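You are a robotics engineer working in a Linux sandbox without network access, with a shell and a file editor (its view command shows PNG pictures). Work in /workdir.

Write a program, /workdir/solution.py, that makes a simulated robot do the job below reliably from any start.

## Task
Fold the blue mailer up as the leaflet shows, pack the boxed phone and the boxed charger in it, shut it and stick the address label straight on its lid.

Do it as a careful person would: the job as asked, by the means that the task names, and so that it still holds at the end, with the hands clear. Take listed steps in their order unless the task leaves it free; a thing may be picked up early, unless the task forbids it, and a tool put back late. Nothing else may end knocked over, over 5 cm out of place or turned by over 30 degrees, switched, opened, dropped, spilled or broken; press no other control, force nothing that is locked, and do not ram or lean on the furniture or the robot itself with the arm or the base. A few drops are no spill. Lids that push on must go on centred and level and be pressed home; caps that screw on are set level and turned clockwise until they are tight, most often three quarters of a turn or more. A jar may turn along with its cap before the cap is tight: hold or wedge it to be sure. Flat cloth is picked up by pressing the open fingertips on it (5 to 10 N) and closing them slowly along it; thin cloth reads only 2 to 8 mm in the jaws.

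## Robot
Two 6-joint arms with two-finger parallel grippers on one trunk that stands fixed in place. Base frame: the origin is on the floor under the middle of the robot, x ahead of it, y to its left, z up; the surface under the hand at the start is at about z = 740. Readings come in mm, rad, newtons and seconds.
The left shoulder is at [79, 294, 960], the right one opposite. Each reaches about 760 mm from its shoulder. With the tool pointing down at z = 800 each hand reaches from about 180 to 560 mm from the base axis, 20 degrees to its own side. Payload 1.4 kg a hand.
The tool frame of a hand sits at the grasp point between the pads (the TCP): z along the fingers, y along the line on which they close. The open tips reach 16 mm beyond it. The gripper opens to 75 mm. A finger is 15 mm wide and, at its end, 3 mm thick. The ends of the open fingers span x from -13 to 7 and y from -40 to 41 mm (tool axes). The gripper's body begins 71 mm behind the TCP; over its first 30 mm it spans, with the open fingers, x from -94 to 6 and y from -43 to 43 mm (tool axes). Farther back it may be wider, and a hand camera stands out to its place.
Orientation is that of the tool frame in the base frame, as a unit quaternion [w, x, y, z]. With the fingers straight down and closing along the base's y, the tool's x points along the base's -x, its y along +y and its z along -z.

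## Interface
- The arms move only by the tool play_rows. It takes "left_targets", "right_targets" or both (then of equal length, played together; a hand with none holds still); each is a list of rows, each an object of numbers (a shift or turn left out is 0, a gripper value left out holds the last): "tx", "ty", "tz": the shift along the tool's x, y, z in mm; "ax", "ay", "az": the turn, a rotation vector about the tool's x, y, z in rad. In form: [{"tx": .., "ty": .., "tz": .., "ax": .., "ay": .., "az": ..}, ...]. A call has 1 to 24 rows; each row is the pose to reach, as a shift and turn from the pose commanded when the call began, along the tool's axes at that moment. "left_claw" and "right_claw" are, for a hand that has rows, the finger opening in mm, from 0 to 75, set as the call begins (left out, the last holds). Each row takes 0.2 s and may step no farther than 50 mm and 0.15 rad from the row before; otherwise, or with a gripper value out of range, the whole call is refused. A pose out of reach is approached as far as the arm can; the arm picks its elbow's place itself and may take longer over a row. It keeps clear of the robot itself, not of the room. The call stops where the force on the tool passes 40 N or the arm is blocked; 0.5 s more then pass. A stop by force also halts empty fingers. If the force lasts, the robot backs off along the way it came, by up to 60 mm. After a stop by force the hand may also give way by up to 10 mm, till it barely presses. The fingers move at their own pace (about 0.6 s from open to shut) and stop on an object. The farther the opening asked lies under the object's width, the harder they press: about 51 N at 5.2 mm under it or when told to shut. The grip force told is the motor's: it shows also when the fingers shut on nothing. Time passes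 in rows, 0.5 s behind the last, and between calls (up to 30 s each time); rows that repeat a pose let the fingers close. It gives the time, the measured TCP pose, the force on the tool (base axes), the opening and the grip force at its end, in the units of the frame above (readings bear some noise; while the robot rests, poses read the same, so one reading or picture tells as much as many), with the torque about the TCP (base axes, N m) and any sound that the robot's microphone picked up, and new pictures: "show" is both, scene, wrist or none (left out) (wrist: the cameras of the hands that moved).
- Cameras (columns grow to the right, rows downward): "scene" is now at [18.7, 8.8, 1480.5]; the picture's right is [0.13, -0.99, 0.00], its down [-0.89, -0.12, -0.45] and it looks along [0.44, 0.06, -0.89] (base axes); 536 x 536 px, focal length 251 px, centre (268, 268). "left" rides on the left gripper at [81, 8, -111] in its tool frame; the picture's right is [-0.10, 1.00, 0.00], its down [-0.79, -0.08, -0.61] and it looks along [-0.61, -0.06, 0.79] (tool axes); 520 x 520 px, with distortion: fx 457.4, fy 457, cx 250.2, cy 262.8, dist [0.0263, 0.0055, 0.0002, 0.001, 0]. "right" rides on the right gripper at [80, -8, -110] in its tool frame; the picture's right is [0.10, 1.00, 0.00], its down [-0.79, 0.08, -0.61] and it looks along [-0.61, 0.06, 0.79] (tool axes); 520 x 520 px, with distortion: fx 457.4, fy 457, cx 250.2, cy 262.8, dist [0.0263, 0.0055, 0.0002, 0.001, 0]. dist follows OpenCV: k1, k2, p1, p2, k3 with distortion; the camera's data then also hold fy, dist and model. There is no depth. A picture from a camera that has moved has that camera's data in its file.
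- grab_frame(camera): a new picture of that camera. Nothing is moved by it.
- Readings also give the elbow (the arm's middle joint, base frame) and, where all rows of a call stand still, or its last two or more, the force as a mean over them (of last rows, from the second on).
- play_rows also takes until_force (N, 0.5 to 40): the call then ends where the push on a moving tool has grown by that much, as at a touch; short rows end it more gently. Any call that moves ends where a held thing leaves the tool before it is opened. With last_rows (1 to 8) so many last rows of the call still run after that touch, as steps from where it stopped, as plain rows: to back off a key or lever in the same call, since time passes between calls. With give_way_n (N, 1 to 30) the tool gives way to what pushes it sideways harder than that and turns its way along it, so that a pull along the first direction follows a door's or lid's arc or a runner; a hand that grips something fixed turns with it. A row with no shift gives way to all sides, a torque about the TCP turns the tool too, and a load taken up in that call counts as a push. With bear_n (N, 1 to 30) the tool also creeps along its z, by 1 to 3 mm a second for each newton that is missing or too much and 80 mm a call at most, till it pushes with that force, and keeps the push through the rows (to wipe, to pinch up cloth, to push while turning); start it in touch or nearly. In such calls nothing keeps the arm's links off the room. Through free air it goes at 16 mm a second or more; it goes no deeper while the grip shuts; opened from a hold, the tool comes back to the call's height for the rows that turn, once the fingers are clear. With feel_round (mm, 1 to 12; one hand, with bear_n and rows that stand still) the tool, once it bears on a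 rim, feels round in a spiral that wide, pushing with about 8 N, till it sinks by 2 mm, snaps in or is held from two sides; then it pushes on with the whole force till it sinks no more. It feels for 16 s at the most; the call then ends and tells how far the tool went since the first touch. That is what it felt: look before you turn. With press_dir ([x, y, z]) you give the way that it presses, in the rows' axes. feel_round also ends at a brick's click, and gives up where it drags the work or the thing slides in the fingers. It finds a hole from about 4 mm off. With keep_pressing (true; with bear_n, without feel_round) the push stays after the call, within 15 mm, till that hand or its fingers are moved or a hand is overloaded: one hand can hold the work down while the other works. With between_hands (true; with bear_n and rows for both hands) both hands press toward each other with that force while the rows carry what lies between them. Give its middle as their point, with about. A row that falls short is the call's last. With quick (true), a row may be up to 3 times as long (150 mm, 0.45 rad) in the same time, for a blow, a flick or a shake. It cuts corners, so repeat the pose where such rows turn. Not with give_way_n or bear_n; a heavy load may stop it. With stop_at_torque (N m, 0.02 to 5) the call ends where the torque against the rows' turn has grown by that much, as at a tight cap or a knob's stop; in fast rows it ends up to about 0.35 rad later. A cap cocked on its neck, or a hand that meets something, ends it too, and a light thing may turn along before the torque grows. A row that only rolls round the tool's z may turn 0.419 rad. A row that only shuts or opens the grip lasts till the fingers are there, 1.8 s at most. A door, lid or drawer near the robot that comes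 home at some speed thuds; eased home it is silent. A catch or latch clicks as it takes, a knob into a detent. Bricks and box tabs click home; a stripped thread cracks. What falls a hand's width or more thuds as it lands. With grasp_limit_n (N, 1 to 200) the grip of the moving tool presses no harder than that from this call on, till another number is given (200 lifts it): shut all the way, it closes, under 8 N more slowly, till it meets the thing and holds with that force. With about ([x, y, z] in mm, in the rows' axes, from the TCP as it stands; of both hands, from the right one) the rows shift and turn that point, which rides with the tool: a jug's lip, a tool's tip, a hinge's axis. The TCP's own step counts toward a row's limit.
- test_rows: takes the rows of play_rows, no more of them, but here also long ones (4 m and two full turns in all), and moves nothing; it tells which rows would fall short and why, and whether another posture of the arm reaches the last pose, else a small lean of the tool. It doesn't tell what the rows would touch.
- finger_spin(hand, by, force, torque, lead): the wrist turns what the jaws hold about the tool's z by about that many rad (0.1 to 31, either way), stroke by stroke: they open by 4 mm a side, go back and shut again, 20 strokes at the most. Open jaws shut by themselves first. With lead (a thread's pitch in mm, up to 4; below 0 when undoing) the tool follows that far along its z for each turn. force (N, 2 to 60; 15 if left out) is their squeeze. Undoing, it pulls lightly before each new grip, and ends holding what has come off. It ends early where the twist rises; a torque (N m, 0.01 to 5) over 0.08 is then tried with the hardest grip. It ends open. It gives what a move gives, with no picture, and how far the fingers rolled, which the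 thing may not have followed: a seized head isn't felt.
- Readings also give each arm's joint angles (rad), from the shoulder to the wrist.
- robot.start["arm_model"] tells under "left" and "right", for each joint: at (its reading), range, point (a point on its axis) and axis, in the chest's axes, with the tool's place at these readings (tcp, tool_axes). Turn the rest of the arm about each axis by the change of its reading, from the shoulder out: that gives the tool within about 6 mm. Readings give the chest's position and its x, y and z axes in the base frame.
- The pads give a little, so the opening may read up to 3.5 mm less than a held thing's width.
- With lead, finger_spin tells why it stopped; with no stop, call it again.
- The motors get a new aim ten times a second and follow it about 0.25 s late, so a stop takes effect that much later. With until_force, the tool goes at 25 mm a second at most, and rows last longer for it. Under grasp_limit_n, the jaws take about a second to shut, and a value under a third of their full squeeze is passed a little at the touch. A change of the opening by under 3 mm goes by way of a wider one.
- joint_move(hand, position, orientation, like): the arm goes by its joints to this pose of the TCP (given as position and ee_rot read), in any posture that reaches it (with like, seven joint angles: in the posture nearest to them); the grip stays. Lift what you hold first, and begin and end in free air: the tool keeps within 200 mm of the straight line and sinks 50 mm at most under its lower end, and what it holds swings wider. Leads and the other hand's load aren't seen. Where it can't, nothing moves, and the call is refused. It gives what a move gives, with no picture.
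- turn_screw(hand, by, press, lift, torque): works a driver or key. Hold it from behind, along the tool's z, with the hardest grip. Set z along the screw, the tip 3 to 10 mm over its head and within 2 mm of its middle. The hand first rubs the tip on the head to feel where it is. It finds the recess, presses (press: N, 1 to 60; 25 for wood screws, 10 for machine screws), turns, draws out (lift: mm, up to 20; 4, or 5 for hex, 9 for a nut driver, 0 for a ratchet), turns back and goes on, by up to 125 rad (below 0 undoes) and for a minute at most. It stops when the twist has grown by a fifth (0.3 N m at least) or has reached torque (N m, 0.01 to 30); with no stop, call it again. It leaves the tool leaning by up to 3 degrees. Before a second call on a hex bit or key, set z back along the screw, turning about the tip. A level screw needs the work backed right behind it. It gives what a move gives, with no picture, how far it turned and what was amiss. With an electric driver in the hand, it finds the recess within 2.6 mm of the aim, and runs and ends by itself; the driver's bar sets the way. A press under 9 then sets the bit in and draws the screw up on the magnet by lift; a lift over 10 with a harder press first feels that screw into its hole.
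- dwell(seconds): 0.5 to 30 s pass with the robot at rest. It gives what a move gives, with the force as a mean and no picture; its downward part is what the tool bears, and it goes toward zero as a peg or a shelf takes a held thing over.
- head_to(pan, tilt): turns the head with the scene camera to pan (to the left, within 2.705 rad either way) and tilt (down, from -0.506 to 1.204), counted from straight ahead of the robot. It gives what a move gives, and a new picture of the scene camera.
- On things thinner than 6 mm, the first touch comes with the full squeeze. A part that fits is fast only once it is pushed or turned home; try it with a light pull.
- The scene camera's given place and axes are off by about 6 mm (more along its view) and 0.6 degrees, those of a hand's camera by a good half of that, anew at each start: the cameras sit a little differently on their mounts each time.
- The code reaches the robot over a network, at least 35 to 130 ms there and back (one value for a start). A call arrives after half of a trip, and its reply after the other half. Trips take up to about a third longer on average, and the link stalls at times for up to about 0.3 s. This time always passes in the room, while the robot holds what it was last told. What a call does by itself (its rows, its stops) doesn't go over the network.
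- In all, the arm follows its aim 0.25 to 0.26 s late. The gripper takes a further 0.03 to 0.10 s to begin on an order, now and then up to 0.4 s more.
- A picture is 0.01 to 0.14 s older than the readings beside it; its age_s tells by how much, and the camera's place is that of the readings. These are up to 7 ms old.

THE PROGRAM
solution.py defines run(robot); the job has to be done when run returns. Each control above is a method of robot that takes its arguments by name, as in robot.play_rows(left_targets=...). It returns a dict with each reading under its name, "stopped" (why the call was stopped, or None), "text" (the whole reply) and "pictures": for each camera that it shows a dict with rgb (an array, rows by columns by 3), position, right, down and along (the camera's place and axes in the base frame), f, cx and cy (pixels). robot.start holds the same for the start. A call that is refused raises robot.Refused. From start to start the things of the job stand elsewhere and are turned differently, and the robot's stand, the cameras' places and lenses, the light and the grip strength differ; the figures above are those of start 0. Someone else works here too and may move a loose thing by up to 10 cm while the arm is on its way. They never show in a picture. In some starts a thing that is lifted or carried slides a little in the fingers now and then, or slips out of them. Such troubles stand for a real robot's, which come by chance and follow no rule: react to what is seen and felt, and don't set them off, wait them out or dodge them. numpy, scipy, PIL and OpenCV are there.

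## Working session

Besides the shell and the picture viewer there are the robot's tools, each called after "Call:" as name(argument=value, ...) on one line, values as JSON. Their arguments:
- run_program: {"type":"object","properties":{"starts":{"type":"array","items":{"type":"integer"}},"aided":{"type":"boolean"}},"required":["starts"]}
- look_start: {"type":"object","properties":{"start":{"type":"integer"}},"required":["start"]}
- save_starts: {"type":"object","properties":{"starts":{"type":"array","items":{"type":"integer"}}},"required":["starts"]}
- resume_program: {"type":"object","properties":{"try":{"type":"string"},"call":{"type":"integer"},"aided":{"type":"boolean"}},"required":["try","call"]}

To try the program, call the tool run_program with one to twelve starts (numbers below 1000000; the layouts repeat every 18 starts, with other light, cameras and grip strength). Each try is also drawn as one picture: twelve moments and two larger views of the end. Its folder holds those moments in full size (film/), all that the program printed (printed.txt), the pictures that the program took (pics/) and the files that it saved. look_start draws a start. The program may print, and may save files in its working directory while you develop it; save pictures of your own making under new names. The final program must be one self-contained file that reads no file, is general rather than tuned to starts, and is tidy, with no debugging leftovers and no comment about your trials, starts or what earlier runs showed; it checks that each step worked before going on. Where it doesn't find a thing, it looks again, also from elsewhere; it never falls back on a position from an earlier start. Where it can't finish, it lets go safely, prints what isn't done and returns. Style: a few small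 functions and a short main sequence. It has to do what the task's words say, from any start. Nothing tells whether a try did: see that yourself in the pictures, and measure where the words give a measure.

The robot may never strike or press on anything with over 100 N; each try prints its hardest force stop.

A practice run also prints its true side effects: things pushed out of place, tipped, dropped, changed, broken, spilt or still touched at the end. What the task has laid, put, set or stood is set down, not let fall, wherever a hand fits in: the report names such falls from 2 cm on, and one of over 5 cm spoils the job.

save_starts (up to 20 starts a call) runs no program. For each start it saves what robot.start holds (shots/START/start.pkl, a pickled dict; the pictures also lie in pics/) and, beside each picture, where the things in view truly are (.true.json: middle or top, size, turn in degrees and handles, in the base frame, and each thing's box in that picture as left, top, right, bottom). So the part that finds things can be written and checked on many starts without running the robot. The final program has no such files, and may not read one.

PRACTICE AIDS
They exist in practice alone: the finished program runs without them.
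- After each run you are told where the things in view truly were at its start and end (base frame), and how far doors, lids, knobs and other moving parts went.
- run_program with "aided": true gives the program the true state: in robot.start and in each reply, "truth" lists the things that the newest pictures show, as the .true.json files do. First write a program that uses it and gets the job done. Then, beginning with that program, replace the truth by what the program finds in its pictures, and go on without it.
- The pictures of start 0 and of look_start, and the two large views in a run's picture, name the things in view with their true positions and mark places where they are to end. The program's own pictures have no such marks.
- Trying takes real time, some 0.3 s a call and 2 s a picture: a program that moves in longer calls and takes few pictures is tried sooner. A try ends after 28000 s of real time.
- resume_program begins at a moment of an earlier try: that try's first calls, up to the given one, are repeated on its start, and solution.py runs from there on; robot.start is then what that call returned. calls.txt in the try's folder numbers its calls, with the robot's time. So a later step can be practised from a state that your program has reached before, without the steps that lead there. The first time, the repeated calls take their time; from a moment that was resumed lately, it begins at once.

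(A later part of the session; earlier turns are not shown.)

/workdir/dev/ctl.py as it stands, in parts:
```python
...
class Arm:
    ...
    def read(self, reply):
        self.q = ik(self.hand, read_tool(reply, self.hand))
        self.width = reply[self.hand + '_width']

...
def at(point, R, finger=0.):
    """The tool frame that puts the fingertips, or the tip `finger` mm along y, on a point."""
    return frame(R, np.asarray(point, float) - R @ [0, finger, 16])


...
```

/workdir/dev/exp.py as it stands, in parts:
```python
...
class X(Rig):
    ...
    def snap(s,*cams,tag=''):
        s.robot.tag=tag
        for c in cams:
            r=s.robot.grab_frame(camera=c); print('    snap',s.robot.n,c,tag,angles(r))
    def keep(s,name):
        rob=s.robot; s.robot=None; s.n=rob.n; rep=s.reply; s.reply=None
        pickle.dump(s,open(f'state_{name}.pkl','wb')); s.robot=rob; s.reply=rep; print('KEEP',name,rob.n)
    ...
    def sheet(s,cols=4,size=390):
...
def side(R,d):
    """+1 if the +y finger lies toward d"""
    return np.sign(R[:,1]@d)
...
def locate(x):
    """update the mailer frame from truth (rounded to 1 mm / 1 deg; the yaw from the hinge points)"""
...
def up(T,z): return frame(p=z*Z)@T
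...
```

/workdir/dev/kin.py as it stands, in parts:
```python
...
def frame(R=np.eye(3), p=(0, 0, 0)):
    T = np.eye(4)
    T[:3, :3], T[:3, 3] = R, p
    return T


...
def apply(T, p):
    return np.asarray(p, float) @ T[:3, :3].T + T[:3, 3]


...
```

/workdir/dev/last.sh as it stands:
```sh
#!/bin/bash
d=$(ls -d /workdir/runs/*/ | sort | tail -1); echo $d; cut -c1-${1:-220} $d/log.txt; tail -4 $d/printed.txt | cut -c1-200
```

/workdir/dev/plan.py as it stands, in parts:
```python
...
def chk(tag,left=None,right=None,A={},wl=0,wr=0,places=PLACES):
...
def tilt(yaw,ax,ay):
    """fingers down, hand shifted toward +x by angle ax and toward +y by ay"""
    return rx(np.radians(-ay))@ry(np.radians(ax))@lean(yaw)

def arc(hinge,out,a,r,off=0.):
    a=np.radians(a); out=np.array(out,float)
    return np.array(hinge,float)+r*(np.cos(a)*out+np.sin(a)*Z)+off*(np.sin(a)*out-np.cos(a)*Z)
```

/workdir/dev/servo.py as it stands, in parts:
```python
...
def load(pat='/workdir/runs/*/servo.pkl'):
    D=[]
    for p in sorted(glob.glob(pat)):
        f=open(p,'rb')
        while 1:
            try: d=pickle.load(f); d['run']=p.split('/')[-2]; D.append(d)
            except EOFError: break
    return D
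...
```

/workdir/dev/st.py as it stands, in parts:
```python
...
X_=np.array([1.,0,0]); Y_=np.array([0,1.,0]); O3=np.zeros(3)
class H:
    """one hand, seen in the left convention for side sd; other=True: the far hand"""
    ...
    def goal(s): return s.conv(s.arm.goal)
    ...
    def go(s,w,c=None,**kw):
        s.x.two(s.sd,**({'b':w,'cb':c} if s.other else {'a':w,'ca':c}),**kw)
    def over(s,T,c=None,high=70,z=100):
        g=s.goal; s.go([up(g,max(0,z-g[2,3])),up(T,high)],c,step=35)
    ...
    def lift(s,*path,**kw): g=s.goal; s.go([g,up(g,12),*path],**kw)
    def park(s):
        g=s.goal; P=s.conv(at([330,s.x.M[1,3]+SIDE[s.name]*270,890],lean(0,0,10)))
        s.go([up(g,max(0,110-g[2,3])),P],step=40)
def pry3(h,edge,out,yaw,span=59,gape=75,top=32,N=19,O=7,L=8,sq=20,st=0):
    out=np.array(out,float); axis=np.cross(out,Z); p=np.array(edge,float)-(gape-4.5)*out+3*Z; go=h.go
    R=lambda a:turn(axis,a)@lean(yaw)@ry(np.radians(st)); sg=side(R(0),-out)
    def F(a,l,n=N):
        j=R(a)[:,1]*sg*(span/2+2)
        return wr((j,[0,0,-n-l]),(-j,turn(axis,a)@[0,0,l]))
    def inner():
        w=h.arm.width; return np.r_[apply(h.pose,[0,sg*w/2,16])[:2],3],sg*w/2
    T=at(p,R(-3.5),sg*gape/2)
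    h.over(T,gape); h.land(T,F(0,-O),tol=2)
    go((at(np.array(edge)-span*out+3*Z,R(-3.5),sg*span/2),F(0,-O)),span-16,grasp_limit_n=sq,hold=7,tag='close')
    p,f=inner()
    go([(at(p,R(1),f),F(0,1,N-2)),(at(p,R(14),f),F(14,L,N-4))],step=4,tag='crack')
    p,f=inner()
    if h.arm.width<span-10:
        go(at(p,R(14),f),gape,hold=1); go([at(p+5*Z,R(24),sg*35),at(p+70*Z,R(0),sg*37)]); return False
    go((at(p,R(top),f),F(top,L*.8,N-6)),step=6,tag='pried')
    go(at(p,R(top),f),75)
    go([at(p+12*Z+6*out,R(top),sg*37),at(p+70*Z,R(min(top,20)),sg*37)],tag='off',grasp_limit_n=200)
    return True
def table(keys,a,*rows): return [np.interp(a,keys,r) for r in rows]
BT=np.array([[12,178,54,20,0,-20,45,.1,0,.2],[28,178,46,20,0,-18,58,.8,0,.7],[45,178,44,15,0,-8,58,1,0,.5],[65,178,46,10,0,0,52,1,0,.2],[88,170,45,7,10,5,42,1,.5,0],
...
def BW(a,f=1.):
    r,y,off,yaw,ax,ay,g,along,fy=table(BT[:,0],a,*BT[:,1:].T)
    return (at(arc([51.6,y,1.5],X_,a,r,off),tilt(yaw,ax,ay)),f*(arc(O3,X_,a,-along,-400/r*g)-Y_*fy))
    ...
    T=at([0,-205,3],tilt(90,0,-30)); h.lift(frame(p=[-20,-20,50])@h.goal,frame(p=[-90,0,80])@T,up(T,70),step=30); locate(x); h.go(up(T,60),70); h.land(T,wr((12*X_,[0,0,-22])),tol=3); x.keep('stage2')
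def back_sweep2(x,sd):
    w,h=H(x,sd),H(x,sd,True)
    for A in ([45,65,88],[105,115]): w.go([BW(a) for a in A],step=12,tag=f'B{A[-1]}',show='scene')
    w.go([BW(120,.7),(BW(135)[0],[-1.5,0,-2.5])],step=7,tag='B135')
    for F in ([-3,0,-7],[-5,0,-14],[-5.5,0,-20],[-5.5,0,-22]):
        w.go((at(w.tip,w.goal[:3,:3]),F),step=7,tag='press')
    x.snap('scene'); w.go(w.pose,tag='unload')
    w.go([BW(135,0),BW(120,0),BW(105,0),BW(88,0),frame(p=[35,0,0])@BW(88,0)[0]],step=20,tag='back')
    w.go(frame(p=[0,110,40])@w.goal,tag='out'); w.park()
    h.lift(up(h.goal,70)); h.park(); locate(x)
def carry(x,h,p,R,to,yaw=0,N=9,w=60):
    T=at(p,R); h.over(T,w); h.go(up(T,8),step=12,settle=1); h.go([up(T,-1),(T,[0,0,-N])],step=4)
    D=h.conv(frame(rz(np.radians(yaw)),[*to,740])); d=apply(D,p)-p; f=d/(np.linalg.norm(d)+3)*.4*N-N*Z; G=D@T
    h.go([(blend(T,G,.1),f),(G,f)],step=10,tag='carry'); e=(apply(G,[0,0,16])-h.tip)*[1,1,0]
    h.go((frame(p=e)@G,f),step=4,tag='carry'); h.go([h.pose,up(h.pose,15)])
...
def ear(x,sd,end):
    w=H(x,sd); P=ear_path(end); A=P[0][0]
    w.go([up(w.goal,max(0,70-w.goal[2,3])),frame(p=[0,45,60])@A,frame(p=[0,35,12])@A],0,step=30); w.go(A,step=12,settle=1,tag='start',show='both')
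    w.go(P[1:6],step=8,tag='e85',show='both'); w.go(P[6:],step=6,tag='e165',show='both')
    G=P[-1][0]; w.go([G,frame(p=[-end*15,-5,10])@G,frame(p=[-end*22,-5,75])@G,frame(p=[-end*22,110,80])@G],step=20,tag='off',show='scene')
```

```bash
cd /workdir/dev
cat > t.py <<'E'
from plan import *
PL=[(416,47),(376,36),(340,-15),(400,130),(400,240)]
def turn(axis,a): return Rot.from_rotvec(np.array(axis,float)*np.radians(a)).as_matrix()
for st in (0,15,30):
  for t in (0,45,52):
    R=turn([0,1,0],t)@tilt(-90,0,st)
    chk(f'{st} {t}',at(arc([-51.6,30,1.5],[-1,0,0],90+t,43),R),None,{'back':40,'front':90+t},places=PL)
E
python t.py | cut -c1-220; cut -c1-200 ../runs/039_start0/log.txt | head -30
```

```text
0 0       lm 0.72 0.77 0.73 0.86 0.74 | l.fing~front:0
0 45      lm -1.00 -1.00 -1.00 -0.44 -0.21 | l.fing~front:0
0 52      lm -1.00 -1.00 -1.00 -1.00 -0.48 | l.fing~front:0 l.body~back:3 l.body~lid:3
15 0      lm 0.96 1.03 1.04 0.92 0.58 | l.fing~front:0
15 45     lm -1.00 -0.23 -0.08 -0.24 -0.20 | l.fing~front:0
15 52     lm -1.00 -1.00 -1.00 -1.00 -0.47 | l.fing~front:0 l.body~back:3 l.body~lid:2
30 0      lm 1.00 0.85 0.85 0.82 0.40 | l.fing~front:0
30 45     lm -0.26 0.06 0.26 -0.10 -0.20 | l.fing~front:0
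30 52     lm -1.00 -0.21 0.02 -0.37 -0.43 | l.fing~front:0 l.body~back:3 l.body~lid:2
    located 13 [374.  36.] 5.0 M[374, 36, 742] 5 t0 
 17 rock       r [-64.8  -1.3  14.4] e[-2.2 -1.3  2.3] f[ 2.   0.3 -8.8] w75 r15 | M[373, 36, 750] 5 t10 F=10 
 21 under      l [232.8  59.5  17.3] e[ 2.9  5.5 -1.6] f[-0.7 -0.8  0.5] w0 r1 | M[374, 35, 750] 4 t10 F=9 
 22 pin        r [-63.4  -2.5   5.9] e[-1.1 -2.5 -1. ] f[ -3.9   1.1 -19.6] w74 r26 | M[375, 35, 741] 4 t0 F=7 B=10 Lid=7 lo=1 ro=1 l.fing~lid:3 l.fing~tuck:0
    located 23 [374.8  34.6] 3.7 M[375, 35, 741] 4 t0 F=8 B=10 Lid=7 lo=1 ro=1
 24 B45        l [184.9  50.6 106.8] e[ -3.2   6.6 -10. ] f[-0.8 -2.3  2.8] w0 r11 | M[378, 32, 741] 1 t0 F=8 B=41 Lid=10 lo=1 l.fing~tuck:0
 25 B88        l [ 56.7  46.  168.7] e[-7.8  1.  -2.5] f[-1.  -0.9 -1.1] w0 r3 | M[378, 32, 741] 1 t0 F=8 B=89 Lid=8 lo=1 
 26 rest       l [206.7  45.4  87.9] e[-1.   0.3 -1. ] f[ 0.4 -0.2 -0.5] w0 r5 | M[378, 32, 741] 1 t0 F=8 B=40 Lid=1 lo=1 l.fing~tuck:0
    located 28 [377.9  31.4] 1.0 M[378, 32, 741] 1 t0 B=40 Lid=1
    land miss [-4.3 -3.1  0. ]
    land miss [-3.  -2.3  0. ]
 41 land       r [  -3.3 -209.2    3.6] e[-3.3 -4.2  0.6] f[ -1.    0.6 -21.7] w70 r21 | M[379, 32, 742] 1 t0 B=39 Lid=1 l.fing~tuck:4
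KEEP stage2 41
 42 B88        l [ 55.7  45.1 166.7] e[-8.9  0.1 -4.5] f[-1.4  0.3 -0.2] w0 r11 | M[379, 32, 745] 1 t2 B=89 Lid=6 rfe=1 rbe=-1 ro=2 
 43 B115       l [-5.4 27.7 95.6] e[-16.1   4.4  -6.4] f[-1.1  0.1 -2.2] w0 r4 | M[378, 32, 742] 1 t0 F=10 B=121 Lid=6 rfe=1 rbe=-1 
 44 B125       l [ 6.9 23.4 64.3] e[-3.9  3.4 -4.2] f[-0.8 -0.4 -2.8] w0 r5 | M[378, 32, 742] 1 t0 F=10 B=129 Lid=3 rfe=1 rbe=-1 
 45 B133       l [12.7 20.2 46.3] e[-1.9  0.2 -2.3] f[-0.6 -0.3 -3.3] w0 r7 | M[378, 32, 741] 1 t0 F=10 B=136 Lid=1 lbe=-1 rbe=-2 
 46 B141       l [16.5 19.1 40.9] e[ 3.2 -0.9  2.4] f[-0.6 -0.5 -4.7] w0 r6 | M[378, 32, 741] 1 t0 F=10 B=136 Lid=1 rfe=1 lbe=-2 rbe=-2 
 47 B149       l [20.6 17.5 35.2] e[10.1 -2.5  4.3] f[-1.2 -0.5 -6.2] w0 r7 | M[378, 32, 741] 1 t0 F=10 B=137 Lid=1 rfe=1 lbe=-3 rbe=-3 
 48 B157       l [20.6 17.1 31.9] e[13.5 -2.9  7.4] f[-1.6 -1.2 -9.2] w0 r8 | M[378, 32, 741] 1 t0 F=10 B=139 Lid=1 rfe=1 lbe=-5 rbe=-5 
 49 B165       l [23.4 15.5 26.5] e[19.2 -4.5  8.8] f[ -1.6  -2.2 -12.8] w0 r10 | M[378, 32, 741] 1 t0 F=10 B=140 Lid=2 rfe=1 lbe=-8 rbe=-8 
 50 B173       l [33.8 13.  16.7] e[31.4 -7.   6. ] f[ -2.8  -1.1 -11.4] w0 r10 | M[378, 32, 741] 1 t0 F=10 B=140 Lid=2 rfe=1 lbe=-10 rbe=-10 
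 51 B176       l [31.5 14.2 13.7] e[29.6 -5.8  5.7] f[ -5.    0.  -12.2] w0 r13 | M[378, 32, 741] 1 t0 F=10 B=141 Lid=2 rfe=1 lbe=-9 rbe=-9 l.fing~back:1
   ! 52 ['stopped in row 1 (left hand): the arm was blocked; the commanded pose is now the measured one']
 52 B176       l [43.1  9.5 19.6] e[0. 0. 0.] f[-0.3  0.5  0.9] w0 r2 | M[372, 35, 742] 3 t0 F=10 B=121 Lid=2 rfe=1 l.fing~back:0 l.body~lid:0 l.body~wing+:0
 53 back       l [114.6  48.  153.8] e[ -6.    2.2 -10.1] f[ 2.3 -0.4  2.5] w0 r2 | M[326, 37, 742] 15 t0 F=11 B=82 Lid=1 rfe=1 
MARGIN out left 0.03330595889550958
 54 out        l [114.7 155.3 196.8] e[-6.  -0.5 -7.1] f[2.9 0.5 2. ] w0 r13 | M[326, 37, 742] 15 t0 F=11 B=82 Lid=1 rfe=1 
MARGIN None left 0.03330595889550958
    located 58 [325.7  37. ] 15.0 M[326, 37, 741] 15 t0 rfe=1
```

```bash
cd /workdir/dev
cat >> st.py <<'E'

def fork(x,w,a0,y=10,r0=14,t0=-3,st=0,sq=25,top=33):
    hinge=np.array([-51.6,y,1.5]); R=lambda t:turn(Y_,t)@tilt(-90,0,st); sg=side(R(0),X_); M=np.array([0,0,0,0,200.,0])
    inner=arc(hinge,-X_,a0,r0,-1.5); E=arc(hinge,-X_,a0,63,1.5); w0=inner[0]-E[0]+7
    T=at(inner,R(t0),sg*w0/2); w.over(T,w0); w.go(up(T,8),step=12,settle=1); w.go([up(T,-1),(T,[0,0,-5])],step=4,tag='land')
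    d=E[2]-(inner[2]+w0*np.sin(np.radians(t0)))
    def P(a):
        e=arc(hinge,-X_,a,63,1.5); t=t0*(90-a)/(90-a0); b=np.radians(a-t); gap=min(w0-7,(d*np.cos(b)+3)/np.sin(b))
        return (at(e+R(t)[:,2]*d,R(t),-sg*gap/2),M+[0,0,-5,0,0,0])
    w.go((P(a0)[0],[0,0,-6]),0,grasp_limit_n=sq,hold=5,tag='close')
    w.go([P(a) for a in (30,45)],step=5,tag='F45'); w.go([P(a) for a in (60,75,90)],step=6,tag='F90',show='both')
    r=63-d; Q=lambda t:(at(arc(hinge,-X_,90+t,r),R(t)),M+[0,0,-6,0,0,0])
    w.go([Q(t) for t in (10,20,top)],0,grasp_limit_n=50,step=8,tag='turn',show='both')
    return r,R,sg
def overfold(x,w,r,R,sg,top=33):
    p=w.tip; w.go((at(p,R(top-8),-sg*12),[2,0,-6]),25,step=6,hold=2,tag='open')
    p=apply(w.pose,[0,-sg*12,16]); w.go((at(p,R(5),-sg*12),[2,0,-6]),step=8,tag='upright',show='both')
    for F in ([3,0,-9],[4,0,-14],[5,0,-18]):
        w.go((at(w.tip,w.goal[:3,:3]),F),step=7,tag='press')
    g=w.pose; w.go([g,frame(p=[-12,0,22])@g,frame(p=[-30,0,50])@g,frame(p=[-30,0,90])@g],step=12,tag='back',grasp_limit_n=200)
E
cat > ../solution.py <<'E'
import sys; sys.path.insert(0,'/workdir/dev')
from st import *
def run(robot):
    x=X.load(robot,'039_start0/state_stage2.pkl'); w=H(x,1); h=H(x,1,True)
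    try:
        g=w.goal; w.go([frame(p=[10,110,0])@g,frame(p=[-20,150,70])@g,at([-40,150,150],tilt(-40,0,10))],tag='out'); locate(x); x.keep('out')
        r,R,sg=fork(x,w,x.A['front']); x.keep('fork')
        overfold(x,w,r,R,sg); locate(x); x.keep('front')
    finally: x.sheet()
E
```

```text
(no output)
```

Call:
resume_program(try="039_start0", call=41, aided=true)

```text
start 0: the program crashed; ended at 102 s after 9 calls; force stops 0; side effects: pc mailer right inner is still touched; picture: runs/047_start0/film.png
truly, at the start (base frame, mm): blue mailer middle [376.0, 36.0, 741.0], turned -86.0 degrees; boxed phone middle [547.0, -158.0, 749.0], turned 46.0 degrees; blue mailer inside top [380.0, 37.0, 743.0], turned -86.0 degrees; boxed charger middle [366.0, -279.0, 750.0], turned 77.0 degrees; address label middle [414.0, 384.0, 815.0], turned -90.0 degrees; blue mailer left wall top middle [363.0, 196.0, 741.0], turned to -0.0 degrees (shut 90.0, open 0.0); blue mailer left outer wall middle [366.0, 161.0, 741.0], turned to -0.0 degrees (shut 90.0, open 0.0); blue mailer left inner wall middle [360.0, 229.0, 741.0], turned to -0.0 degrees (shut 90.0, open 0.0); blue mailer left front ear middle [286.0, 142.0, 741.0], turned to -0.0 degrees (shut 90.0, open 0.0); blue mailer left back ear middle [448.0, 155.0, 741.0], turned to 0.0 degrees (shut 90.0, open 0.0); blue mailer front wall middle [293.0, 30.0, 741.0], turned to 0.0 degrees (shut 90.0, open 0.0); blue mailer right front ear middle [303.0, -82.0, 741.0], turned to -0.0 degrees (shut 90.0, open 0.0); blue mailer back wall middle [459.0, 43.0, 741.0], turned to -0.0 degrees (shut 90.0, open 0.0); blue mailer left lid wing middle [531.0, 154.0, 741.0], turned to 0.0 degrees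 (shut 90.0, open 0.0); label feeder middle [457.0, 384.0, 777.0], turned -90.0 degrees; blue mailer right inner wall middle [391.0, -157.0, 741.0], turned to -0.0 degrees (shut 90.0, open 0.0)
truly, at the end (base frame, mm): blue mailer middle [381.0, 31.0, 742.0], turned -90.0 degrees; boxed phone middle [547.0, -158.0, 749.0], turned 46.0 degrees; blue mailer inside top [385.0, 31.0, 743.0], turned -90.0 degrees; boxed charger middle [366.0, -279.0, 750.0], turned 77.0 degrees; blue mailer right inner wall middle [380.0, -162.0, 741.0], turned to 0.2 degrees (shut 90.0, open 0.0); blue mailer right wall top middle [381.0, -129.0, 741.0], turned to -0.2 degrees (shut 90.0, open 0.0); blue mailer front wall middle [299.0, 32.0, 747.0], turned to 10.0 degrees (shut 90.0, open 0.0); blue mailer right outer wall middle [381.0, -94.0, 742.0], turned to -0.0 degrees (shut 90.0, open 0.0); blue mailer left front ear middle [301.0, 144.0, 747.0], turned to 0.0 degrees (shut 90.0, open 0.0); blue mailer right back ear middle [456.0, -82.0, 760.0], turned to -0.0 degrees (shut 90.0, open 0.0); blue mailer right front ear middle [300.0, -81.0, 747.0], turned to 0.0 degrees (shut 90.0, open 0.0); blue mailer left outer wall middle [382.0, 156.0, 742.0], turned to 0.4 degrees (shut 90.0, open 0.0); blue mailer back wall middle [457.0, 31.0, 761.0], turned to 38.7 degrees (shut 90.0, open 0.0); blue mailer left wall top middle [382.0, 191.0, 742.0], turned to -0.0 degrees (shut 90.0, open 0.0); blue mailer left back ear middle [457.0, 144.0, 760.0], turned to 0.0 degrees (shut 90.0, open 0.0); blue mailer right lid wing middle [520.0, -74.0, 812.0], turned to 0.0 degrees (shut 90.0, open 0.0)
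truly, parts that move: blue mailer left wall top turns from 90 (shut) to 0 (open) degrees: -0 at the start, -0 to -0 on the way, -0 at the end; blue mailer left outer wall turns from 90 (shut) to 0 (open) degrees: -0 at the start, -0 to 0.5 on the way, 0.4 at the end; blue mailer left inner wall turns from 90 (shut) to 0 (open) degrees: -0 at the start, -0 to -0 on the way, -0 at the end; blue mailer left front ear turns from 90 (shut) to 0 (open) degrees: -0 at the start, -0 to -0 on the way, 0 at the end; blue mailer left back ear turns from 90 (shut) to 0 (open) degrees: 0 at the start, 0 to 0 on the way, 0 at the end; blue mailer front wall turns from 90 (shut) to 0 (open) degrees: 0 at the start, 0 to 10 on the way, 10 at the end; blue mailer right front ear turns from 90 (shut) to 0 (open) degrees: -0 at the start, -0 to -0 on the way, 0 at the end; blue mailer back wall turns from 90 (shut) to 0 (open) degrees: -0 at the start, -0 to 39.4 on the way, 38.7 at the end
Traceback (most recent call last):
  File "solution.py", line 7, in run
    r,R,sg=fork(x,w,x.A['front']); x.keep('fork')
           ~~~~^^^^^^^^^^^^^^^^^^
  File "/workdir/dev/st.py", line 129, in fork
    w.go([Q(t) for t in (10,20,top)],0,grasp_limit_n=50,step=8,tag='turn',show='both')
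    ~~~~^^^^^^^^^^^^^^^^^^^^^^^^^^^^^^^^^^^^^^^^^^^^^^^^^^^^^^^^^^^^^^^^^^^^^^^^^^^^^^
  File "/workdir/dev/st.py", line 16, in go
    s.x.two(s.sd,**({'b':w,'cb':c} if s.other else {'a':w,'ca':c}),**kw)
    ~~~~~~~^^^^^^^^^^^^^^^^^^^^^^^^^^^^^^^^^^^^^^^^^^^^^^^^^^^^^^^^^^^^^
  File "/workdir/dev/exp.py", line 65, in two
    if sd>0: s.go(left=a,right=b,cl=ca,cr=cb,**kw)
             ~~~~^^^^^^^^^^^^^^^^^^^^^^^^^^^^^^^^^
  File "/workdir/dev/exp.py", line 61, in go
    s.move(P,claw={h:c for h,c in (('left',cl),('right',cr)) if c is not None},**kw)
    ~~~~~~^^^^^^^^^^^^^^^^^^^^^^^^^^^^^^^^^^^^^^^^^^^^^^^^^^^^^^^^^^^^^^^^^^^^^^^^^^
  File "/workdir/dev/ctl.py", line 131, in move
    new = {hand: self.arms[hand].command(blend(A, B, t), f + (g - f) * t) for hand, ((A, f), (B, g)) in legs.items()}
                 ~~~~~~~~~~~~~~~~~~~~~~~^^^^^^^^^^^^^^^^^^^^^^^^^^^^^^^^^
  File "/workdir/dev/ctl.py", line 72, in command
    q = self.motors(T)
  File "/workdir/dev/ctl.py", line 60, in motors
    q = q + ik(self.hand, T) - ik(self.hand, true_tool(self.hand, q, self.way, self.err))
        ~~~~~~~~~~~~~~~~~~~~~^~~~~~~~~~~~~~~~~~~~~~~~~~~~~~~~~~~~~~~~~~~~~~~~~~~~~~~~~~~~
TypeError: unsupported operand type(s) for -: 'float' and 'NoneType'
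```

```bash
/workdir/dev/last.sh 250
```

```text
/workdir/runs/047_start0/
   ! 42 ['the left forearm leant on something, up to 9 N']
 42 out        l [-41.5 151.2 148.6] e[-1.5  1.2 -1.4] f[-0.   0.4  2.1] w0 r5 | M[379, 31, 742] 0 t0  
    located 43 [379.3  31.3] 0.0 M[379, 31, 742] 0 t0 
KEEP out 43
 47 land       l [-93.4   8.5   2.9] e[-0.2 -1.5 -0.5] f[ 0.1  0.4 -5.4] w56 r6 | M[379, 31, 742] 0 t0 F=5 B=39 
 48 close      l [-96.4   9.7   6.4] e[-6.9 -0.3  3.2] f[ 1.4  0.3 -9.5] w31 r10 | M[380, 31, 741] 0 t0 F=7 B=39 
 49 F45        l [-99.5  14.1  29.1] e[-7.5  4.1 -9.7] f[-0.4 -0.3  0.6] w0 r3 | M[381, 31, 742] 0 t0 F=10 B=39 
 50 F90        l [-60.9  14.4  46.4] e[ -9.3   4.4 -11.8] f[-0.4 -0.2 -0.2] w0 r5 | M[381, 31, 742] 0 t0 F=10 B=39 
MARGIN turn left -0.3405951690651172
  File "/workdir/dev/ctl.py", line 60, in motors
    q = q + ik(self.hand, T) - ik(self.hand, true_tool(self.hand, q, self.way, self.err))
        ~~~~~~~~~~~~~~~~~~~~~^~~~~~~~~~~~~~~~~~~~~~~~~~~~~~~~~~~~~~~~~~~~~~~~~~~~~~~~~~~~
TypeError: unsupported operand type(s) for -: 'float' and 'NoneType'
```

```bash
cd /workdir/dev; cat > t.py <<'E'
from plan import *
PL=[(416,47),(380,31),(350,-15),(400,130),(400,240),(350,130)]
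def turn(axis,a): return Rot.from_rotvec(np.array(axis,float)*np.radians(a)).as_matrix()
for y in (0,40):
 for st in (0,20,35,50):
  for t in (25,32,40):
    R=turn([0,1,0],t)@tilt(-90,0,st)
    chk(f'{y} {st} {t}',at(arc([-51.6,y,1.5],[-1,0,0],90+t,43),R),None,{'back':40,'front':90+t},places=PL)
E
python t.py | cut -c1-120
```

```text
0 0 25    lm -0.07 0.09 0.07 0.22 0.32 0.38 | l.fing~front:0
0 0 32    lm -1.00 -0.20 -1.00 0.02 0.14 0.21 | l.fing~front:0
0 0 40    lm -1.00 -1.00 -1.00 -0.28 -0.08 0.01 | l.fing~front:0
0 20 25   lm 0.34 0.48 0.55 0.42 0.36 0.57 | l.fing~front:0
0 20 32   lm 0.10 0.27 0.36 0.22 0.18 0.40 | l.fing~front:0
0 20 40   lm -1.00 -0.01 0.10 -0.02 -0.03 0.20 | l.fing~front:0
0 35 25   lm 0.60 0.75 0.81 0.55 0.36 0.70 | l.fing~front:0
0 35 32   lm 0.38 0.56 0.72 0.36 0.19 0.53 | l.fing~front:0
0 35 40   lm 0.10 0.31 0.50 0.12 -0.02 0.33 | l.fing~front:0
0 50 25   lm 0.59 0.59 0.62 0.61 0.30 0.60 | l.fing~front:0
0 50 32   lm 0.55 0.54 0.55 0.47 0.15 0.59 | l.fing~front:0
0 50 40   lm 0.41 0.49 0.48 0.25 -0.03 0.44 | l.fing~front:0
40 0 25   lm 0.07 0.19 0.20 0.27 0.33 0.41 | l.fing~front:0
40 0 32   lm -0.23 -0.02 0.00 0.08 0.16 0.25 | l.fing~front:0
40 0 40   lm -1.00 -1.00 -1.00 -0.17 -0.05 0.06 | l.fing~front:0
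40 20 25  lm 0.36 0.49 0.58 0.41 0.33 0.55 | l.fing~front:0
40 20 32  lm 0.14 0.30 0.40 0.22 0.15 0.39 | l.fing~front:0
40 20 40  lm -0.19 0.05 0.16 -0.02 -0.06 0.19 | l.fing~front:0
40 35 25  lm 0.55 0.70 0.80 0.48 0.28 0.63 | l.fing~front:0
40 35 32  lm 0.34 0.51 0.68 0.30 0.12 0.46 | l.fing~front:0
40 35 40  lm 0.08 0.28 0.46 0.08 -0.08 0.27 | l.fing~front:0
40 50 25  lm 0.59 0.59 0.60 0.52 0.19 0.57 | l.fing~front:0
40 50 32  lm 0.54 0.55 0.54 0.35 0.05 0.50 | l.fing~front:0
40 50 40  lm 0.30 0.51 0.48 0.14 -0.12 0.32 | l.fing~front:0
```

```bash
cd /workdir/dev; python - <<'E'
s=open('st.py').read()
s=s[:s.index('\ndef fork')]+'''
def corner(p,R,f=0.): return at(np.array(p,float)-6*R[:,0],R,f)
def fork(x,w,a0,y=10,r0=10,t0=-3,st=30,sq=25,top=36):
    hinge=np.array([-51.6,y,1.5]); R=lambda t:turn(Y_,t)@tilt(-90,0,st); sg=side(R(0),X_); M=np.array([0,0,0,0,200.,0])
    inner=arc(hinge,-X_,a0,r0,-1.5); E=arc(hinge,-X_,a0,63,1.5); w0=inner[0]-E[0]+8
    T=corner(inner,R(t0),sg*w0/2); w.over(T,w0); w.go(up(T,8),step=12,settle=1); w.go([up(T,-1),(T,[0,0,-5])],step=4,tag='land')
    d=E[2]-2-(inner[2]+w0*np.sin(np.radians(t0)))
    def P(a):
        e=arc(hinge,-X_,a,63,1.5); t=t0*(90-a)/(90-a0); b=np.radians(a-t); gap=min(w0-8,(d*np.cos(b)+3)/np.sin(b))
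        return (corner(e-turn(Y_,t)@Z*d,R(t),-sg*gap/2),M+[0,0,-5,0,0,0])
    w.go((P(a0)[0],[0,0,-6]),0,grasp_limit_n=sq,hold=5,tag='close')
    w.go([P(a) for a in (35,45)],step=5,tag='F45'); w.go([P(a) for a in (60,75,90)],step=6,tag='F90',show='both')
    r=63-d; Q=lambda t:(corner(arc(hinge,-X_,90+t,r),R(t)),M+[0,0,-6,0,0,0])
    w.go([Q(t) for t in (10,20,top)],0,grasp_limit_n=50,step=8,tag='turn',show='both')
    return r,R,sg
def overfold(x,w,r,R,sg,top=36):
    p=w.tip; w.go((at(p,R(top-8),-sg*12),[2,0,-6]),25,step=6,hold=2,tag='open')
    p=apply(w.pose,[0,-sg*12,16]); w.go((at(p,R(5),-sg*12),[2,0,-6]),step=8,tag='upright',show='both')
    for F in ([3,0,-9],[4,0,-14],[5,0,-18]):
        w.go((at(w.tip,w.goal[:3,:3]),F),step=7,tag='press')
    g=w.pose; w.go([g,frame(p=[-12,0,22])@g,frame(p=[-30,0,50])@g,frame(p=[-30,0,90])@g],step=12,tag='back',grasp_limit_n=200)
'''
open('st.py','w').write(s)
E
cat > ../solution.py <<'E'
import sys; sys.path.insert(0,'/workdir/dev')
from st import *
def run(robot):
    x=X.load(robot,'047_start0/state_out.pkl'); w=H(x,1); h=H(x,1,True); locate(x)
    try:
        for k in range(3):
            a=np.radians(x.A['front'])
            if a>.33: break
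            pry3(w,[-51.6-63*np.cos(a),45,0],[-1,0,0],-90,top=36,N=17,O=6); w.go(up(w.goal,30),show='both',tag='pried'); locate(x)
        x.keep('pried')
        r,R,sg=fork(x,w,x.A['front']); x.keep('fork')
        overfold(x,w,r,R,sg); locate(x); x.keep('front')
    finally: x.sheet()
E
```

```text
(no output)
```

Call:
resume_program(try="047_start0", call=43, aided=true)

```text
start 0: the program ran to its end; ended at 148 s after 32 calls; force stops 1, the hardest at 40 N; side effects: pc mailer right inner is still touched; picture: runs/048_start0/film.png
truly, at the start (base frame, mm): blue mailer middle [376.0, 36.0, 741.0], turned -86.0 degrees; boxed phone middle [547.0, -158.0, 749.0], turned 46.0 degrees; blue mailer inside top [380.0, 37.0, 743.0], turned -86.0 degrees; boxed charger middle [366.0, -279.0, 750.0], turned 77.0 degrees; address label middle [414.0, 384.0, 815.0], turned -90.0 degrees; blue mailer left wall top middle [363.0, 196.0, 741.0], turned to -0.0 degrees (shut 90.0, open 0.0); blue mailer left outer wall middle [366.0, 161.0, 741.0], turned to -0.0 degrees (shut 90.0, open 0.0); blue mailer left inner wall middle [360.0, 229.0, 741.0], turned to -0.0 degrees (shut 90.0, open 0.0); blue mailer left front ear middle [286.0, 142.0, 741.0], turned to -0.0 degrees (shut 90.0, open 0.0); blue mailer left back ear middle [448.0, 155.0, 741.0], turned to 0.0 degrees (shut 90.0, open 0.0); blue mailer front wall middle [293.0, 30.0, 741.0], turned to 0.0 degrees (shut 90.0, open 0.0); blue mailer right front ear middle [303.0, -82.0, 741.0], turned to -0.0 degrees (shut 90.0, open 0.0); blue mailer back wall middle [459.0, 43.0, 741.0], turned to -0.0 degrees (shut 90.0, open 0.0); blue mailer left lid wing middle [531.0, 154.0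, 741.0], turned to 0.0 degrees (shut 90.0, open 0.0); label feeder middle [457.0, 384.0, 777.0], turned -90.0 degrees; blue mailer right inner wall middle [391.0, -157.0, 741.0], turned to -0.0 degrees (shut 90.0, open 0.0)
truly, at the end (base frame, mm): blue mailer middle [387.0, 32.0, 742.0], turned -92.0 degrees; boxed phone middle [547.0, -158.0, 749.0], turned 46.0 degrees; blue mailer inside top [391.0, 32.0, 743.0], turned -92.0 degrees; boxed charger middle [366.0, -279.0, 750.0], turned 77.0 degrees; address label middle [414.0, 384.0, 815.0], turned -90.0 degrees; blue mailer right inner wall middle [381.0, -162.0, 741.0], turned to 0.0 degrees (shut 90.0, open 0.0); blue mailer right wall top middle [382.0, -128.0, 741.0], turned to -0.0 degrees (shut 90.0, open 0.0); blue mailer right outer wall middle [383.0, -93.0, 742.0], turned to -0.0 degrees (shut 90.0, open 0.0); blue mailer front wall middle [333.0, 33.0, 773.0], turned to 84.3 degrees (shut 90.0, open 0.0); blue mailer right front ear middle [327.0, -79.0, 771.0], turned to -5.7 degrees (shut 90.0, open 0.0); blue mailer right back ear middle [459.0, -83.0, 760.0], turned to -0.0 degrees (shut 90.0, open 0.0); blue mailer left front ear middle [334.0, 146.0, 771.0], turned to -5.7 degrees (shut 90.0, open 0.0); blue mailer back wall middle [464.0, 29.0, 761.0], turned to 37.5 degrees (shut 90.0, open 0.0); blue mailer left outer wall middle [391.0, 157.0, 742.0], turned to 0.1 degrees (shut 90.0, open 0.0); blue mailer right lid wing middle [525.0, -78.0, 811.0], turned to 0.0 degrees (shut 90.0, open 0.0); blue mailer left back ear middle [466.0, 142.0, 760.0], turned to 0.0 degrees (shut 90.0, open 0.0)
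truly, parts that move: blue mailer left wall top turns from 90 (shut) to 0 (open) degrees: -0 at the start, -0.1 to -0 on the way, -0.1 at the end; blue mailer left outer wall turns from 90 (shut) to 0 (open) degrees: -0 at the start, -0 to 0.7 on the way, 0.1 at the end; blue mailer left inner wall turns from 90 (shut) to 0 (open) degrees: -0 at the start, -0 to -0 on the way, -0 at the end; blue mailer left front ear turns from 90 (shut) to 0 (open) degrees: -0 at the start, -15.4 to -0 on the way, -5.7 at the end; blue mailer left back ear turns from 90 (shut) to 0 (open) degrees: 0 at the start, 0 to 0 on the way, 0 at the end; blue mailer front wall turns from 90 (shut) to 0 (open) degrees: 0 at the start, 0 to 144.6 on the way, 84.3 at the end; blue mailer right front ear turns from 90 (shut) to 0 (open) degrees: -0 at the start, -15.4 to -0 on the way, -5.7 at the end; blue mailer back wall turns from 90 (shut) to 0 (open) degrees: -0 at the start, -0 to 39.4 on the way, 37.5 at the end
```

```bash
/workdir/dev/last.sh 250
```

```text
/workdir/runs/048_start0/
    located 44 [379.3  31.3] 0.0 M[379, 31, 742] 0 t0 
    land miss [-2.7 -0.9  0. ]
 53 land       l [-80.9  43.1   1.3] e[ 0.1 -1.9  0.6] f[ -0.9  -0.  -15.7] w75 r14 | M[379, 31, 742] 0 t0 F=10 B=39 
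 54 close      l [-88.6  42.7   1.9] e[-4.1 -2.3  0.7] f[ -0.8   0.2 -17.4] w52 r14 | M[378, 31, 742] 1 t0 F=10 B=39 l.fing~front:2
 55 crack      l [-85.4  42.7  12.4] e[2.4 0.  3.2] f[ -2.4  -0.7 -15.2] w51 r16 | M[378, 31, 741] 1 t0 F=27 B=39 l.fing~front:1
 56 pried      l [-76.4  43.4  22.5] e[4.9 0.7 4.5] f[  0.4  -0.7 -12.3] w51 r19 | M[378, 31, 741] 1 t0 F=49 B=39 l.fing~front:1
   ! 57 ['stopped in row 2 (left hand): the force on the tool passed its limit at 40 N (the readings are from after the stop); the commanded pose is now the measured one']
 58 off        l [-92.9  43.2  79.1] e[ 2.5  0.5 -6.6] f[ 0.1 -0.2  6. ] w64 r10 | M[378, 33, 741] 1 t0 F=22 B=39 
 59 pried      l [-92.7  42.3 110.9] e[ 2.8 -0.4 -4.7] f[ 0.2 -0.2  5.8] w64 r2 | M[378, 33, 741] 1 t0 F=22 B=39 
    located 60 [377.6  32.8] 0.8 M[378, 33, 741] 1 t0 F=22 B=39
KEEP pried 60
 64 land       l [-81.3   1.1   6.4] e[ 8.4 -3.7 -1.7] f[-1.6  2.5 -2.2] w58 r7 | M[377, 33, 741] 1 t0 F=19 B=38 l.fing~front:0
 65 close      l [-85.4   2.8  13.5] e[ 1.6 -2.   3.8] f[ 0.3 -0.4 -8.5] w36 r12 | M[379, 32, 741] 0 t0 F=30 B=38 l.fing~front:0
 66 F45        l [-79.7   2.8  32.9] e[ 6.7 -2.1  2.3] f[-1.8  1.4 -2.5] w16 r9 | M[379, 32, 741] 0 t0 F=54 B=38 l.fing~front:0
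 67 F90        l [-51.5   2.7  44.1] e[ 0.1 -2.1 -5.6] f[-1.7  3.1 -0.3] w3 r9 | M[379, 32, 741] 0 t0 F=88 B=38 l.fing~front:0
 68 turn       l [-23.6   3.   34.7] e[-0.4 -1.8 -5.8] f[-0.3  1.3 -3.8] w2 r13 | M[379, 32, 741] 0 t0 F=126 B=38 l.fing~front:0
KEEP fork 68
 69 open       l [-9.5  3.6 23.5] e[ 3.5  0.6 -5.6] f[ 1.3  0.1 -6.3] w25 r5 | M[379, 32, 741] 0 t0 F=135 B=38 l.fing~front:0
 70 upright    l [-9.4  3.9 28.4] e[-1.1  0.2  0.5] f[ 2.2  0.1 -8.3] w25 r8 | M[379, 32, 741] 0 t0 F=137 B=38 lfe=-2 rfe=-2 
 71 press      l [-8.5  4.7 27.2] e[ 0.9  0.8 -1.2] f[  2.9   0.2 -10.4] w25 r9 | M[379, 32, 741] 0 t0 F=139 B=38 lfe=-4 rfe=-4 
 72 press      l [-8.2  3.9 25.9] e[ 0.2 -0.7 -1.3] f[  3.9  -0.2 -15.4] w25 r20 | M[379, 32, 741] 0 t0 F=141 B=38 lfe=-8 rfe=-8 
 73 press      l [-7.  5. 23.] e[ 1.2  1.1 -2.9] f[  5.2  -0.5 -19.3] w25 r22 | M[379, 32, 741] 0 t0 F=145 B=38 lfe=-15 rfe=-15 
 74 back       l [-32.2   5.6 112.4] e[ 4.8  0.6 -0.6] f[-1.   1.6  2.1] w24 r3 | M[387, 32, 742] -2 t0 F=84 B=38 lfe=-6 rfe=-6 
    located 75 [387.2  31.8] -1.8 M[387, 32, 742] -2 t0 F=84 B=38 lfe=-6 rfe=-6
KEEP front 75
```

```bash
cd /workdir/dev
python - <<'E'
s=open('st.py').read()
s=s.replace("""    go(at(p,R(top),f),75)
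    go([at(p+12*Z+6*out,R(top),sg*37),at(p+70*Z,R(min(top,20)),sg*37)],tag='off',grasp_limit_n=200)
    return True
def table""","""    go(at(p+2*Z,R(top),f)); go([at(p+8*Z,R(top),sg*35),at(p+70*Z,R(min(top,20)),sg*35)],70,step=12,tag='off',grasp_limit_n=200)
    return True
def table""")
a=s.index('def back_sweep2'); b=s.index('def carry')
s=s[:a]+'''def beside(b):
    T=frame(p=[0,62,0])@BW(b)[0]; return T
def back_sweep2(x,sd,b0):
    w,h=H(x,sd),H(x,sd,True)
    A=beside(b0-6); w.over(frame(p=[-40,20,20])@A,0,high=70,z=130); w.go([up(A,40),A],step=20); w.go(BW(b0-6,0),step=15,tag='under',show='both')
    w.go([BW(a) for a in (45,65,88) if a>b0],step=12,tag='B88'); w.go([BW(105),BW(115)],step=12,tag='B115',show='scene')
    w.go([BW(120,.7),(BW(135)[0],[-1.5,0,-2.5])],step=7,tag='B135')
    for F in ([-3,0,-7],[-5,0,-14],[-5.5,0,-19]):
        w.go((at(w.tip,w.goal[:3,:3]),F),step=7,tag='press')
    x.snap('scene'); w.go(w.pose,tag='unload')
    w.go([BW(135,0),BW(120,0),BW(105,0),BW(88,0),frame(p=[25,0,0])@BW(88,0)[0],frame(p=[25,60,0])@BW(88,0)[0],frame(p=[0,110,50])@BW(88,0)[0]],step=20,tag='back'); w.park()
    h.lift(up(h.goal,70)); h.park(); locate(x)
'''+s[b:]
open('st.py','w').write(s)
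E
cat > ../solution.py <<'E'
import sys; sys.path.insert(0,'/workdir/dev')
from st import *
def run(robot):
    x=X.load(robot,'048_start0/state_front.pkl'); w=H(x,1); h=H(x,1,True); locate(x)
    try:
        back_sweep2(x,1,x.A['back']); x.keep('walls')
        T=at([5,-30,3],tilt(100,-6,-22)); h.over(frame(p=[-15,0,0])@T,0,high=80); h.go(up(T,8),step=12,settle=1); h.go([up(T,-1),(T,[0,0,-20])],step=4,tag='pin'); x.keep('pin')
        ear(x,1,-1); ear(x,1,1); w.park(); x.keep('ears')
    finally: x.sheet()
E
```

```text
(no output)
```

Call:
resume_program(try="048_start0", call=75, aided=true)

```text
start 0: the program ran to its end; ended at 240 s after 35 calls; force stops 1, the hardest at 40 N; side effects: pc mailer is still touched; pc mailer front is still touched; pc mailer right dust is still touched; picture: runs/049_start0/film.png
truly, at the start (base frame, mm): blue mailer middle [376.0, 36.0, 741.0], turned -86.0 degrees; boxed phone middle [547.0, -158.0, 749.0], turned 46.0 degrees; blue mailer inside top [380.0, 37.0, 743.0], turned -86.0 degrees; boxed charger middle [366.0, -279.0, 750.0], turned 77.0 degrees; address label middle [414.0, 384.0, 815.0], turned -90.0 degrees; blue mailer left wall top middle [363.0, 196.0, 741.0], turned to -0.0 degrees (shut 90.0, open 0.0); blue mailer left outer wall middle [366.0, 161.0, 741.0], turned to -0.0 degrees (shut 90.0, open 0.0); blue mailer left inner wall middle [360.0, 229.0, 741.0], turned to -0.0 degrees (shut 90.0, open 0.0); blue mailer left front ear middle [286.0, 142.0, 741.0], turned to -0.0 degrees (shut 90.0, open 0.0); blue mailer left back ear middle [448.0, 155.0, 741.0], turned to 0.0 degrees (shut 90.0, open 0.0); blue mailer front wall middle [293.0, 30.0, 741.0], turned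 to 0.0 degrees (shut 90.0, open 0.0); blue mailer right front ear middle [303.0, -82.0, 741.0], turned to -0.0 degrees (shut 90.0, open 0.0); blue mailer back wall middle [459.0, 43.0, 741.0], turned to -0.0 degrees (shut 90.0, open 0.0); blue mailer left lid wing middle [531.0, 154.0, 741.0], turned to 0.0 degrees (shut 90.0, open 0.0); label feeder middle [457.0, 384.0, 777.0], turned -90.0 degrees; blue mailer right inner wall middle [391.0, -157.0, 741.0], turned to -0.0 degrees (shut 90.0, open 0.0)
truly, at the end (base frame, mm): blue mailer middle [400.0, -22.0, 741.0], turned -134.0 degrees; blue mailer inside top [403.0, -25.0, 743.0], turned -134.0 degrees; boxed charger middle [366.0, -279.0, 750.0], turned 77.0 degrees; address label middle [414.0, 384.0, 815.0], turned -90.0 degrees; blue mailer front wall middle [353.0, 23.0, 770.0], turned to 64.9 degrees (shut 90.0, open 0.0); blue mailer right front ear middle [276.0, -59.0, 769.0], turned to 0.0 degrees (shut 90.0, open 0.0); blue mailer right outer wall middle [314.0, -112.0, 742.0], turned to 0.2 degrees (shut 90.0, open 0.0); blue mailer back wall middle [441.0, -62.0, 773.0], turned to 79.9 degrees (shut 90.0, open 0.0); blue mailer right wall top middle [289.0, -137.0, 742.0], turned to -0.1 degrees (shut 90.0, open 0.0); blue mailer right back ear middle [369.0, -146.0, 770.0], turned to -17.4 degrees (shut 90.0, open 0.0); blue mailer right inner wall middle [266.0, -162.0, 742.0], turned to 0.1 degrees (shut 90.0, open 0.0); blue mailer right lid wing middle [379.0, -147.0, 853.0], turned to -0.1 degrees (shut 90.0, open 0.0); blue mailer lid middle [451.0, -71.0, 853.0], turned to 0.5 degrees (shut 90.0, open 0.0); blue mailer left front ear middle [432.0, 103.0, 769.0], turned to 1.3 degrees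 (shut 90.0, open 0.0); blue mailer left outer wall middle [487.0, 68.0, 742.0], turned to 0.0 degrees (shut 90.0, open 0.0); blue mailer left back ear middle [523.0, 14.0, 770.0], turned to -17.4 degrees (shut 90.0, open 0.0)
truly, parts that move: blue mailer left wall top turns from 90 (shut) to 0 (open) degrees: -0 at the start, -0 to 0.1 on the way, 0.1 at the end; blue mailer left outer wall turns from 90 (shut) to 0 (open) degrees: -0 at the start, -0.1 to 0.6 on the way, 0 at the end; blue mailer left inner wall turns from 90 (shut) to 0 (open) degrees: -0 at the start, -0 to 0.1 on the way, 0.1 at the end; blue mailer left front ear turns from 90 (shut) to 0 (open) degrees: -0 at the start, -0 to 3.3 on the way, 1.3 at the end; blue mailer left back ear turns from 90 (shut) to 0 (open) degrees: 0 at the start, -39.2 to 0 on the way, -17.4 at the end; blue mailer front wall turns from 90 (shut) to 0 (open) degrees: 0 at the start, 0 to 127.5 on the way, 64.9 at the end; blue mailer right front ear turns from 90 (shut) to 0 (open) degrees: -0 at the start, -0 to -0 on the way, 0 at the end; blue mailer back wall turns from 90 (shut) to 0 (open) degrees: -0 at the start, -0 to 151.2 on the way, 79.9 at the end
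```

```bash
/workdir/dev/last.sh 250
```

```text
/workdir/runs/049_start0/
    located 76 [379.6  31.4] 0.4 M[380, 31, 742] 0 t0 F=70 B=37 lo=1
 79 under      l [209.3  48.   57. ] e[ -5.1   2.3 -18.8] f[ 1.  -1.1 -0.6] w0 r6 | M[380, 31, 742] 0 t0 B=37 
 80 B88        l [ 57.1  47.  157. ] e[ -7.5   2.  -14.1] f[-2.   0.5  0.1] w0 r8 | M[380, 31, 742] 0 t0 B=88 Lid=6 l.fing~lid:4 l.fing~tuck:3
 81 B115       l [-1.8 29.3 84. ] e[-12.5   6.  -18. ] f[-1.7 -0.1 -2.2] w0 r3 | M[379, 31, 741] 0 t0 F=70 B=123 Lid=5 
 82 B135       l [ 6.6 22.8 45.8] e[-7.5  2.8 -0.2] f[-1.6 -0.9 -6.7] w0 r9 | M[379, 31, 741] 0 t0 F=70 B=138 Lid=2 lbe=-4 rbe=-4 
 83 press      l [ 2.4 23.6 42.6] e[-4.3  0.7 -3.3] f[-3.2 -0.1 -9. ] w0 r11 | M[379, 31, 741] 0 t0 F=70 B=141 Lid=2 lbe=-9 rbe=-9 
 84 press      l [-3.3 25.  36.5] e[-5.7  1.5 -6.1] f[ -5.    0.1 -14.7] w0 r16 | M[379, 31, 741] 0 t0 F=70 B=145 Lid=2 lbe=-18 rbe=-18 
 85 press      l [-6.6 25.6 31.7] e[-3.3  0.6 -4.7] f[ -5.5  -0.3 -19.9] w0 r22 | M[379, 31, 741] 0 t0 F=70 B=150 Lid=2 lbe=-29 rbe=-29 
    snap 86 scene  M[379, 32, 741] 0 t0 F=70 B=151 Lid=2 lbe=-36 rbe=-36
 87 unload     l [-2.1 22.5 35.4] e[ 4.6 -3.1  3.7] f[-0.8 -1.2 -5.1] w0 r11 | M[379, 32, 741] 0 t0 F=70 B=151 Lid=2 lbe=-39 rbe=-39 
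MARGIN back left 0.03790438991132228
 89 back       l [ 66.1 155.1 209. ] e[  1.6   0.1 -12.2] f[-0.9  1.7  1.7] w0 r4 | M[379, 32, 742] 0 t0 F=70 B=88 Lid=1 lbe=-17 rbe=-17 ro=-1 
MARGIN None left 0.037904389911321834
    located 93 [376.  28.] -1.0 M[376, 28, 741] -1 t0 
KEEP walls 93
   ! 97 ['stopped in row 3 (right hand): the force on the tool passed its limit at 40 N (the readings are from after the stop); the commanded pose is now the measured one']
 97 pin        r [-50.  -56.2   7.5] e[0. 0. 0.] f[ 0.   0.3 -0.6] w14 r4 | M[369, 26, 741] -3 t0 F=67 B=85 Lid=1 rbe=-17 r.fing~front:0
KEEP pin 97
100 start      l [-73.4 114.2  13.2] e[ 1.7 -0.6  0.2] f[ 0.3 -0.3 -0.4] w0 r5 | M[371, 25, 741] -4 t0 F=67 B=85 lfe=1 lbe=-17 rbe=-17 l.fing~front ear+:0
101 e85        l [-21.6  95.9  12.7] e[ 0.4 -2.8 -0.3] f[-0.1 -0.3  0.5] w0 r5 | M[392, 7, 741] -23 t0 F=68 B=82 lfe=2 rbe=-17 
102 e165       l [-47.6  61.   11.7] e[-9.5  1.3 -1.3] f[-0.  -1.2 -1. ] w0 r4 | M[392, 1, 741] -26 t0 F=69 B=82 Lid=1 lfe=2 rbe=-17 
103 off        l [-15.7 169.   93.2] e[ 0.4 -0.7  0.2] f[-0.2  0.5 -0. ] w0 r5 | M[394, -5, 741] -31 t0 F=68 B=82 Lid=1 lfe=1 rbe=-17 
106 start      l [ 73.2 113.3  12. ] e[-1.9 -1.5 -1. ] f[ 0.5 -0.1  0.5] w0 r5 | M[394, -5, 741] -31 t0 F=68 B=82 lfe=1 lbe=-17 rbe=-17 l.fing~back ear+:0
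107 e85        l [17.7 95.7 13.9] e[-4.3 -3.   0.9] f[ 0.4 -1.2 -1. ] w0 r4 | M[394, -5, 741] -31 t0 F=68 B=82 lfe=3 lbe=-17 rbe=-17 
108 e165       l [41.2 61.7 12.9] e[ 3.1  2.1 -0.1] f[ 1.6 -2.1 -1.9] w0 r5 | M[400, -22, 741] -43 t0 F=65 B=80 lfe=3 lbe=-17 rbe=-17 l.body~wing+:0
109 off        l [ 18.3 171.1  94.4] e[2.1 1.5 1.4] f[ 0.1 -0.1  0.6] w0 r1 | M[400, -22, 741] -44 t0 F=65 B=80 lfe=1 rbe=-17 
KEEP ears 110
```

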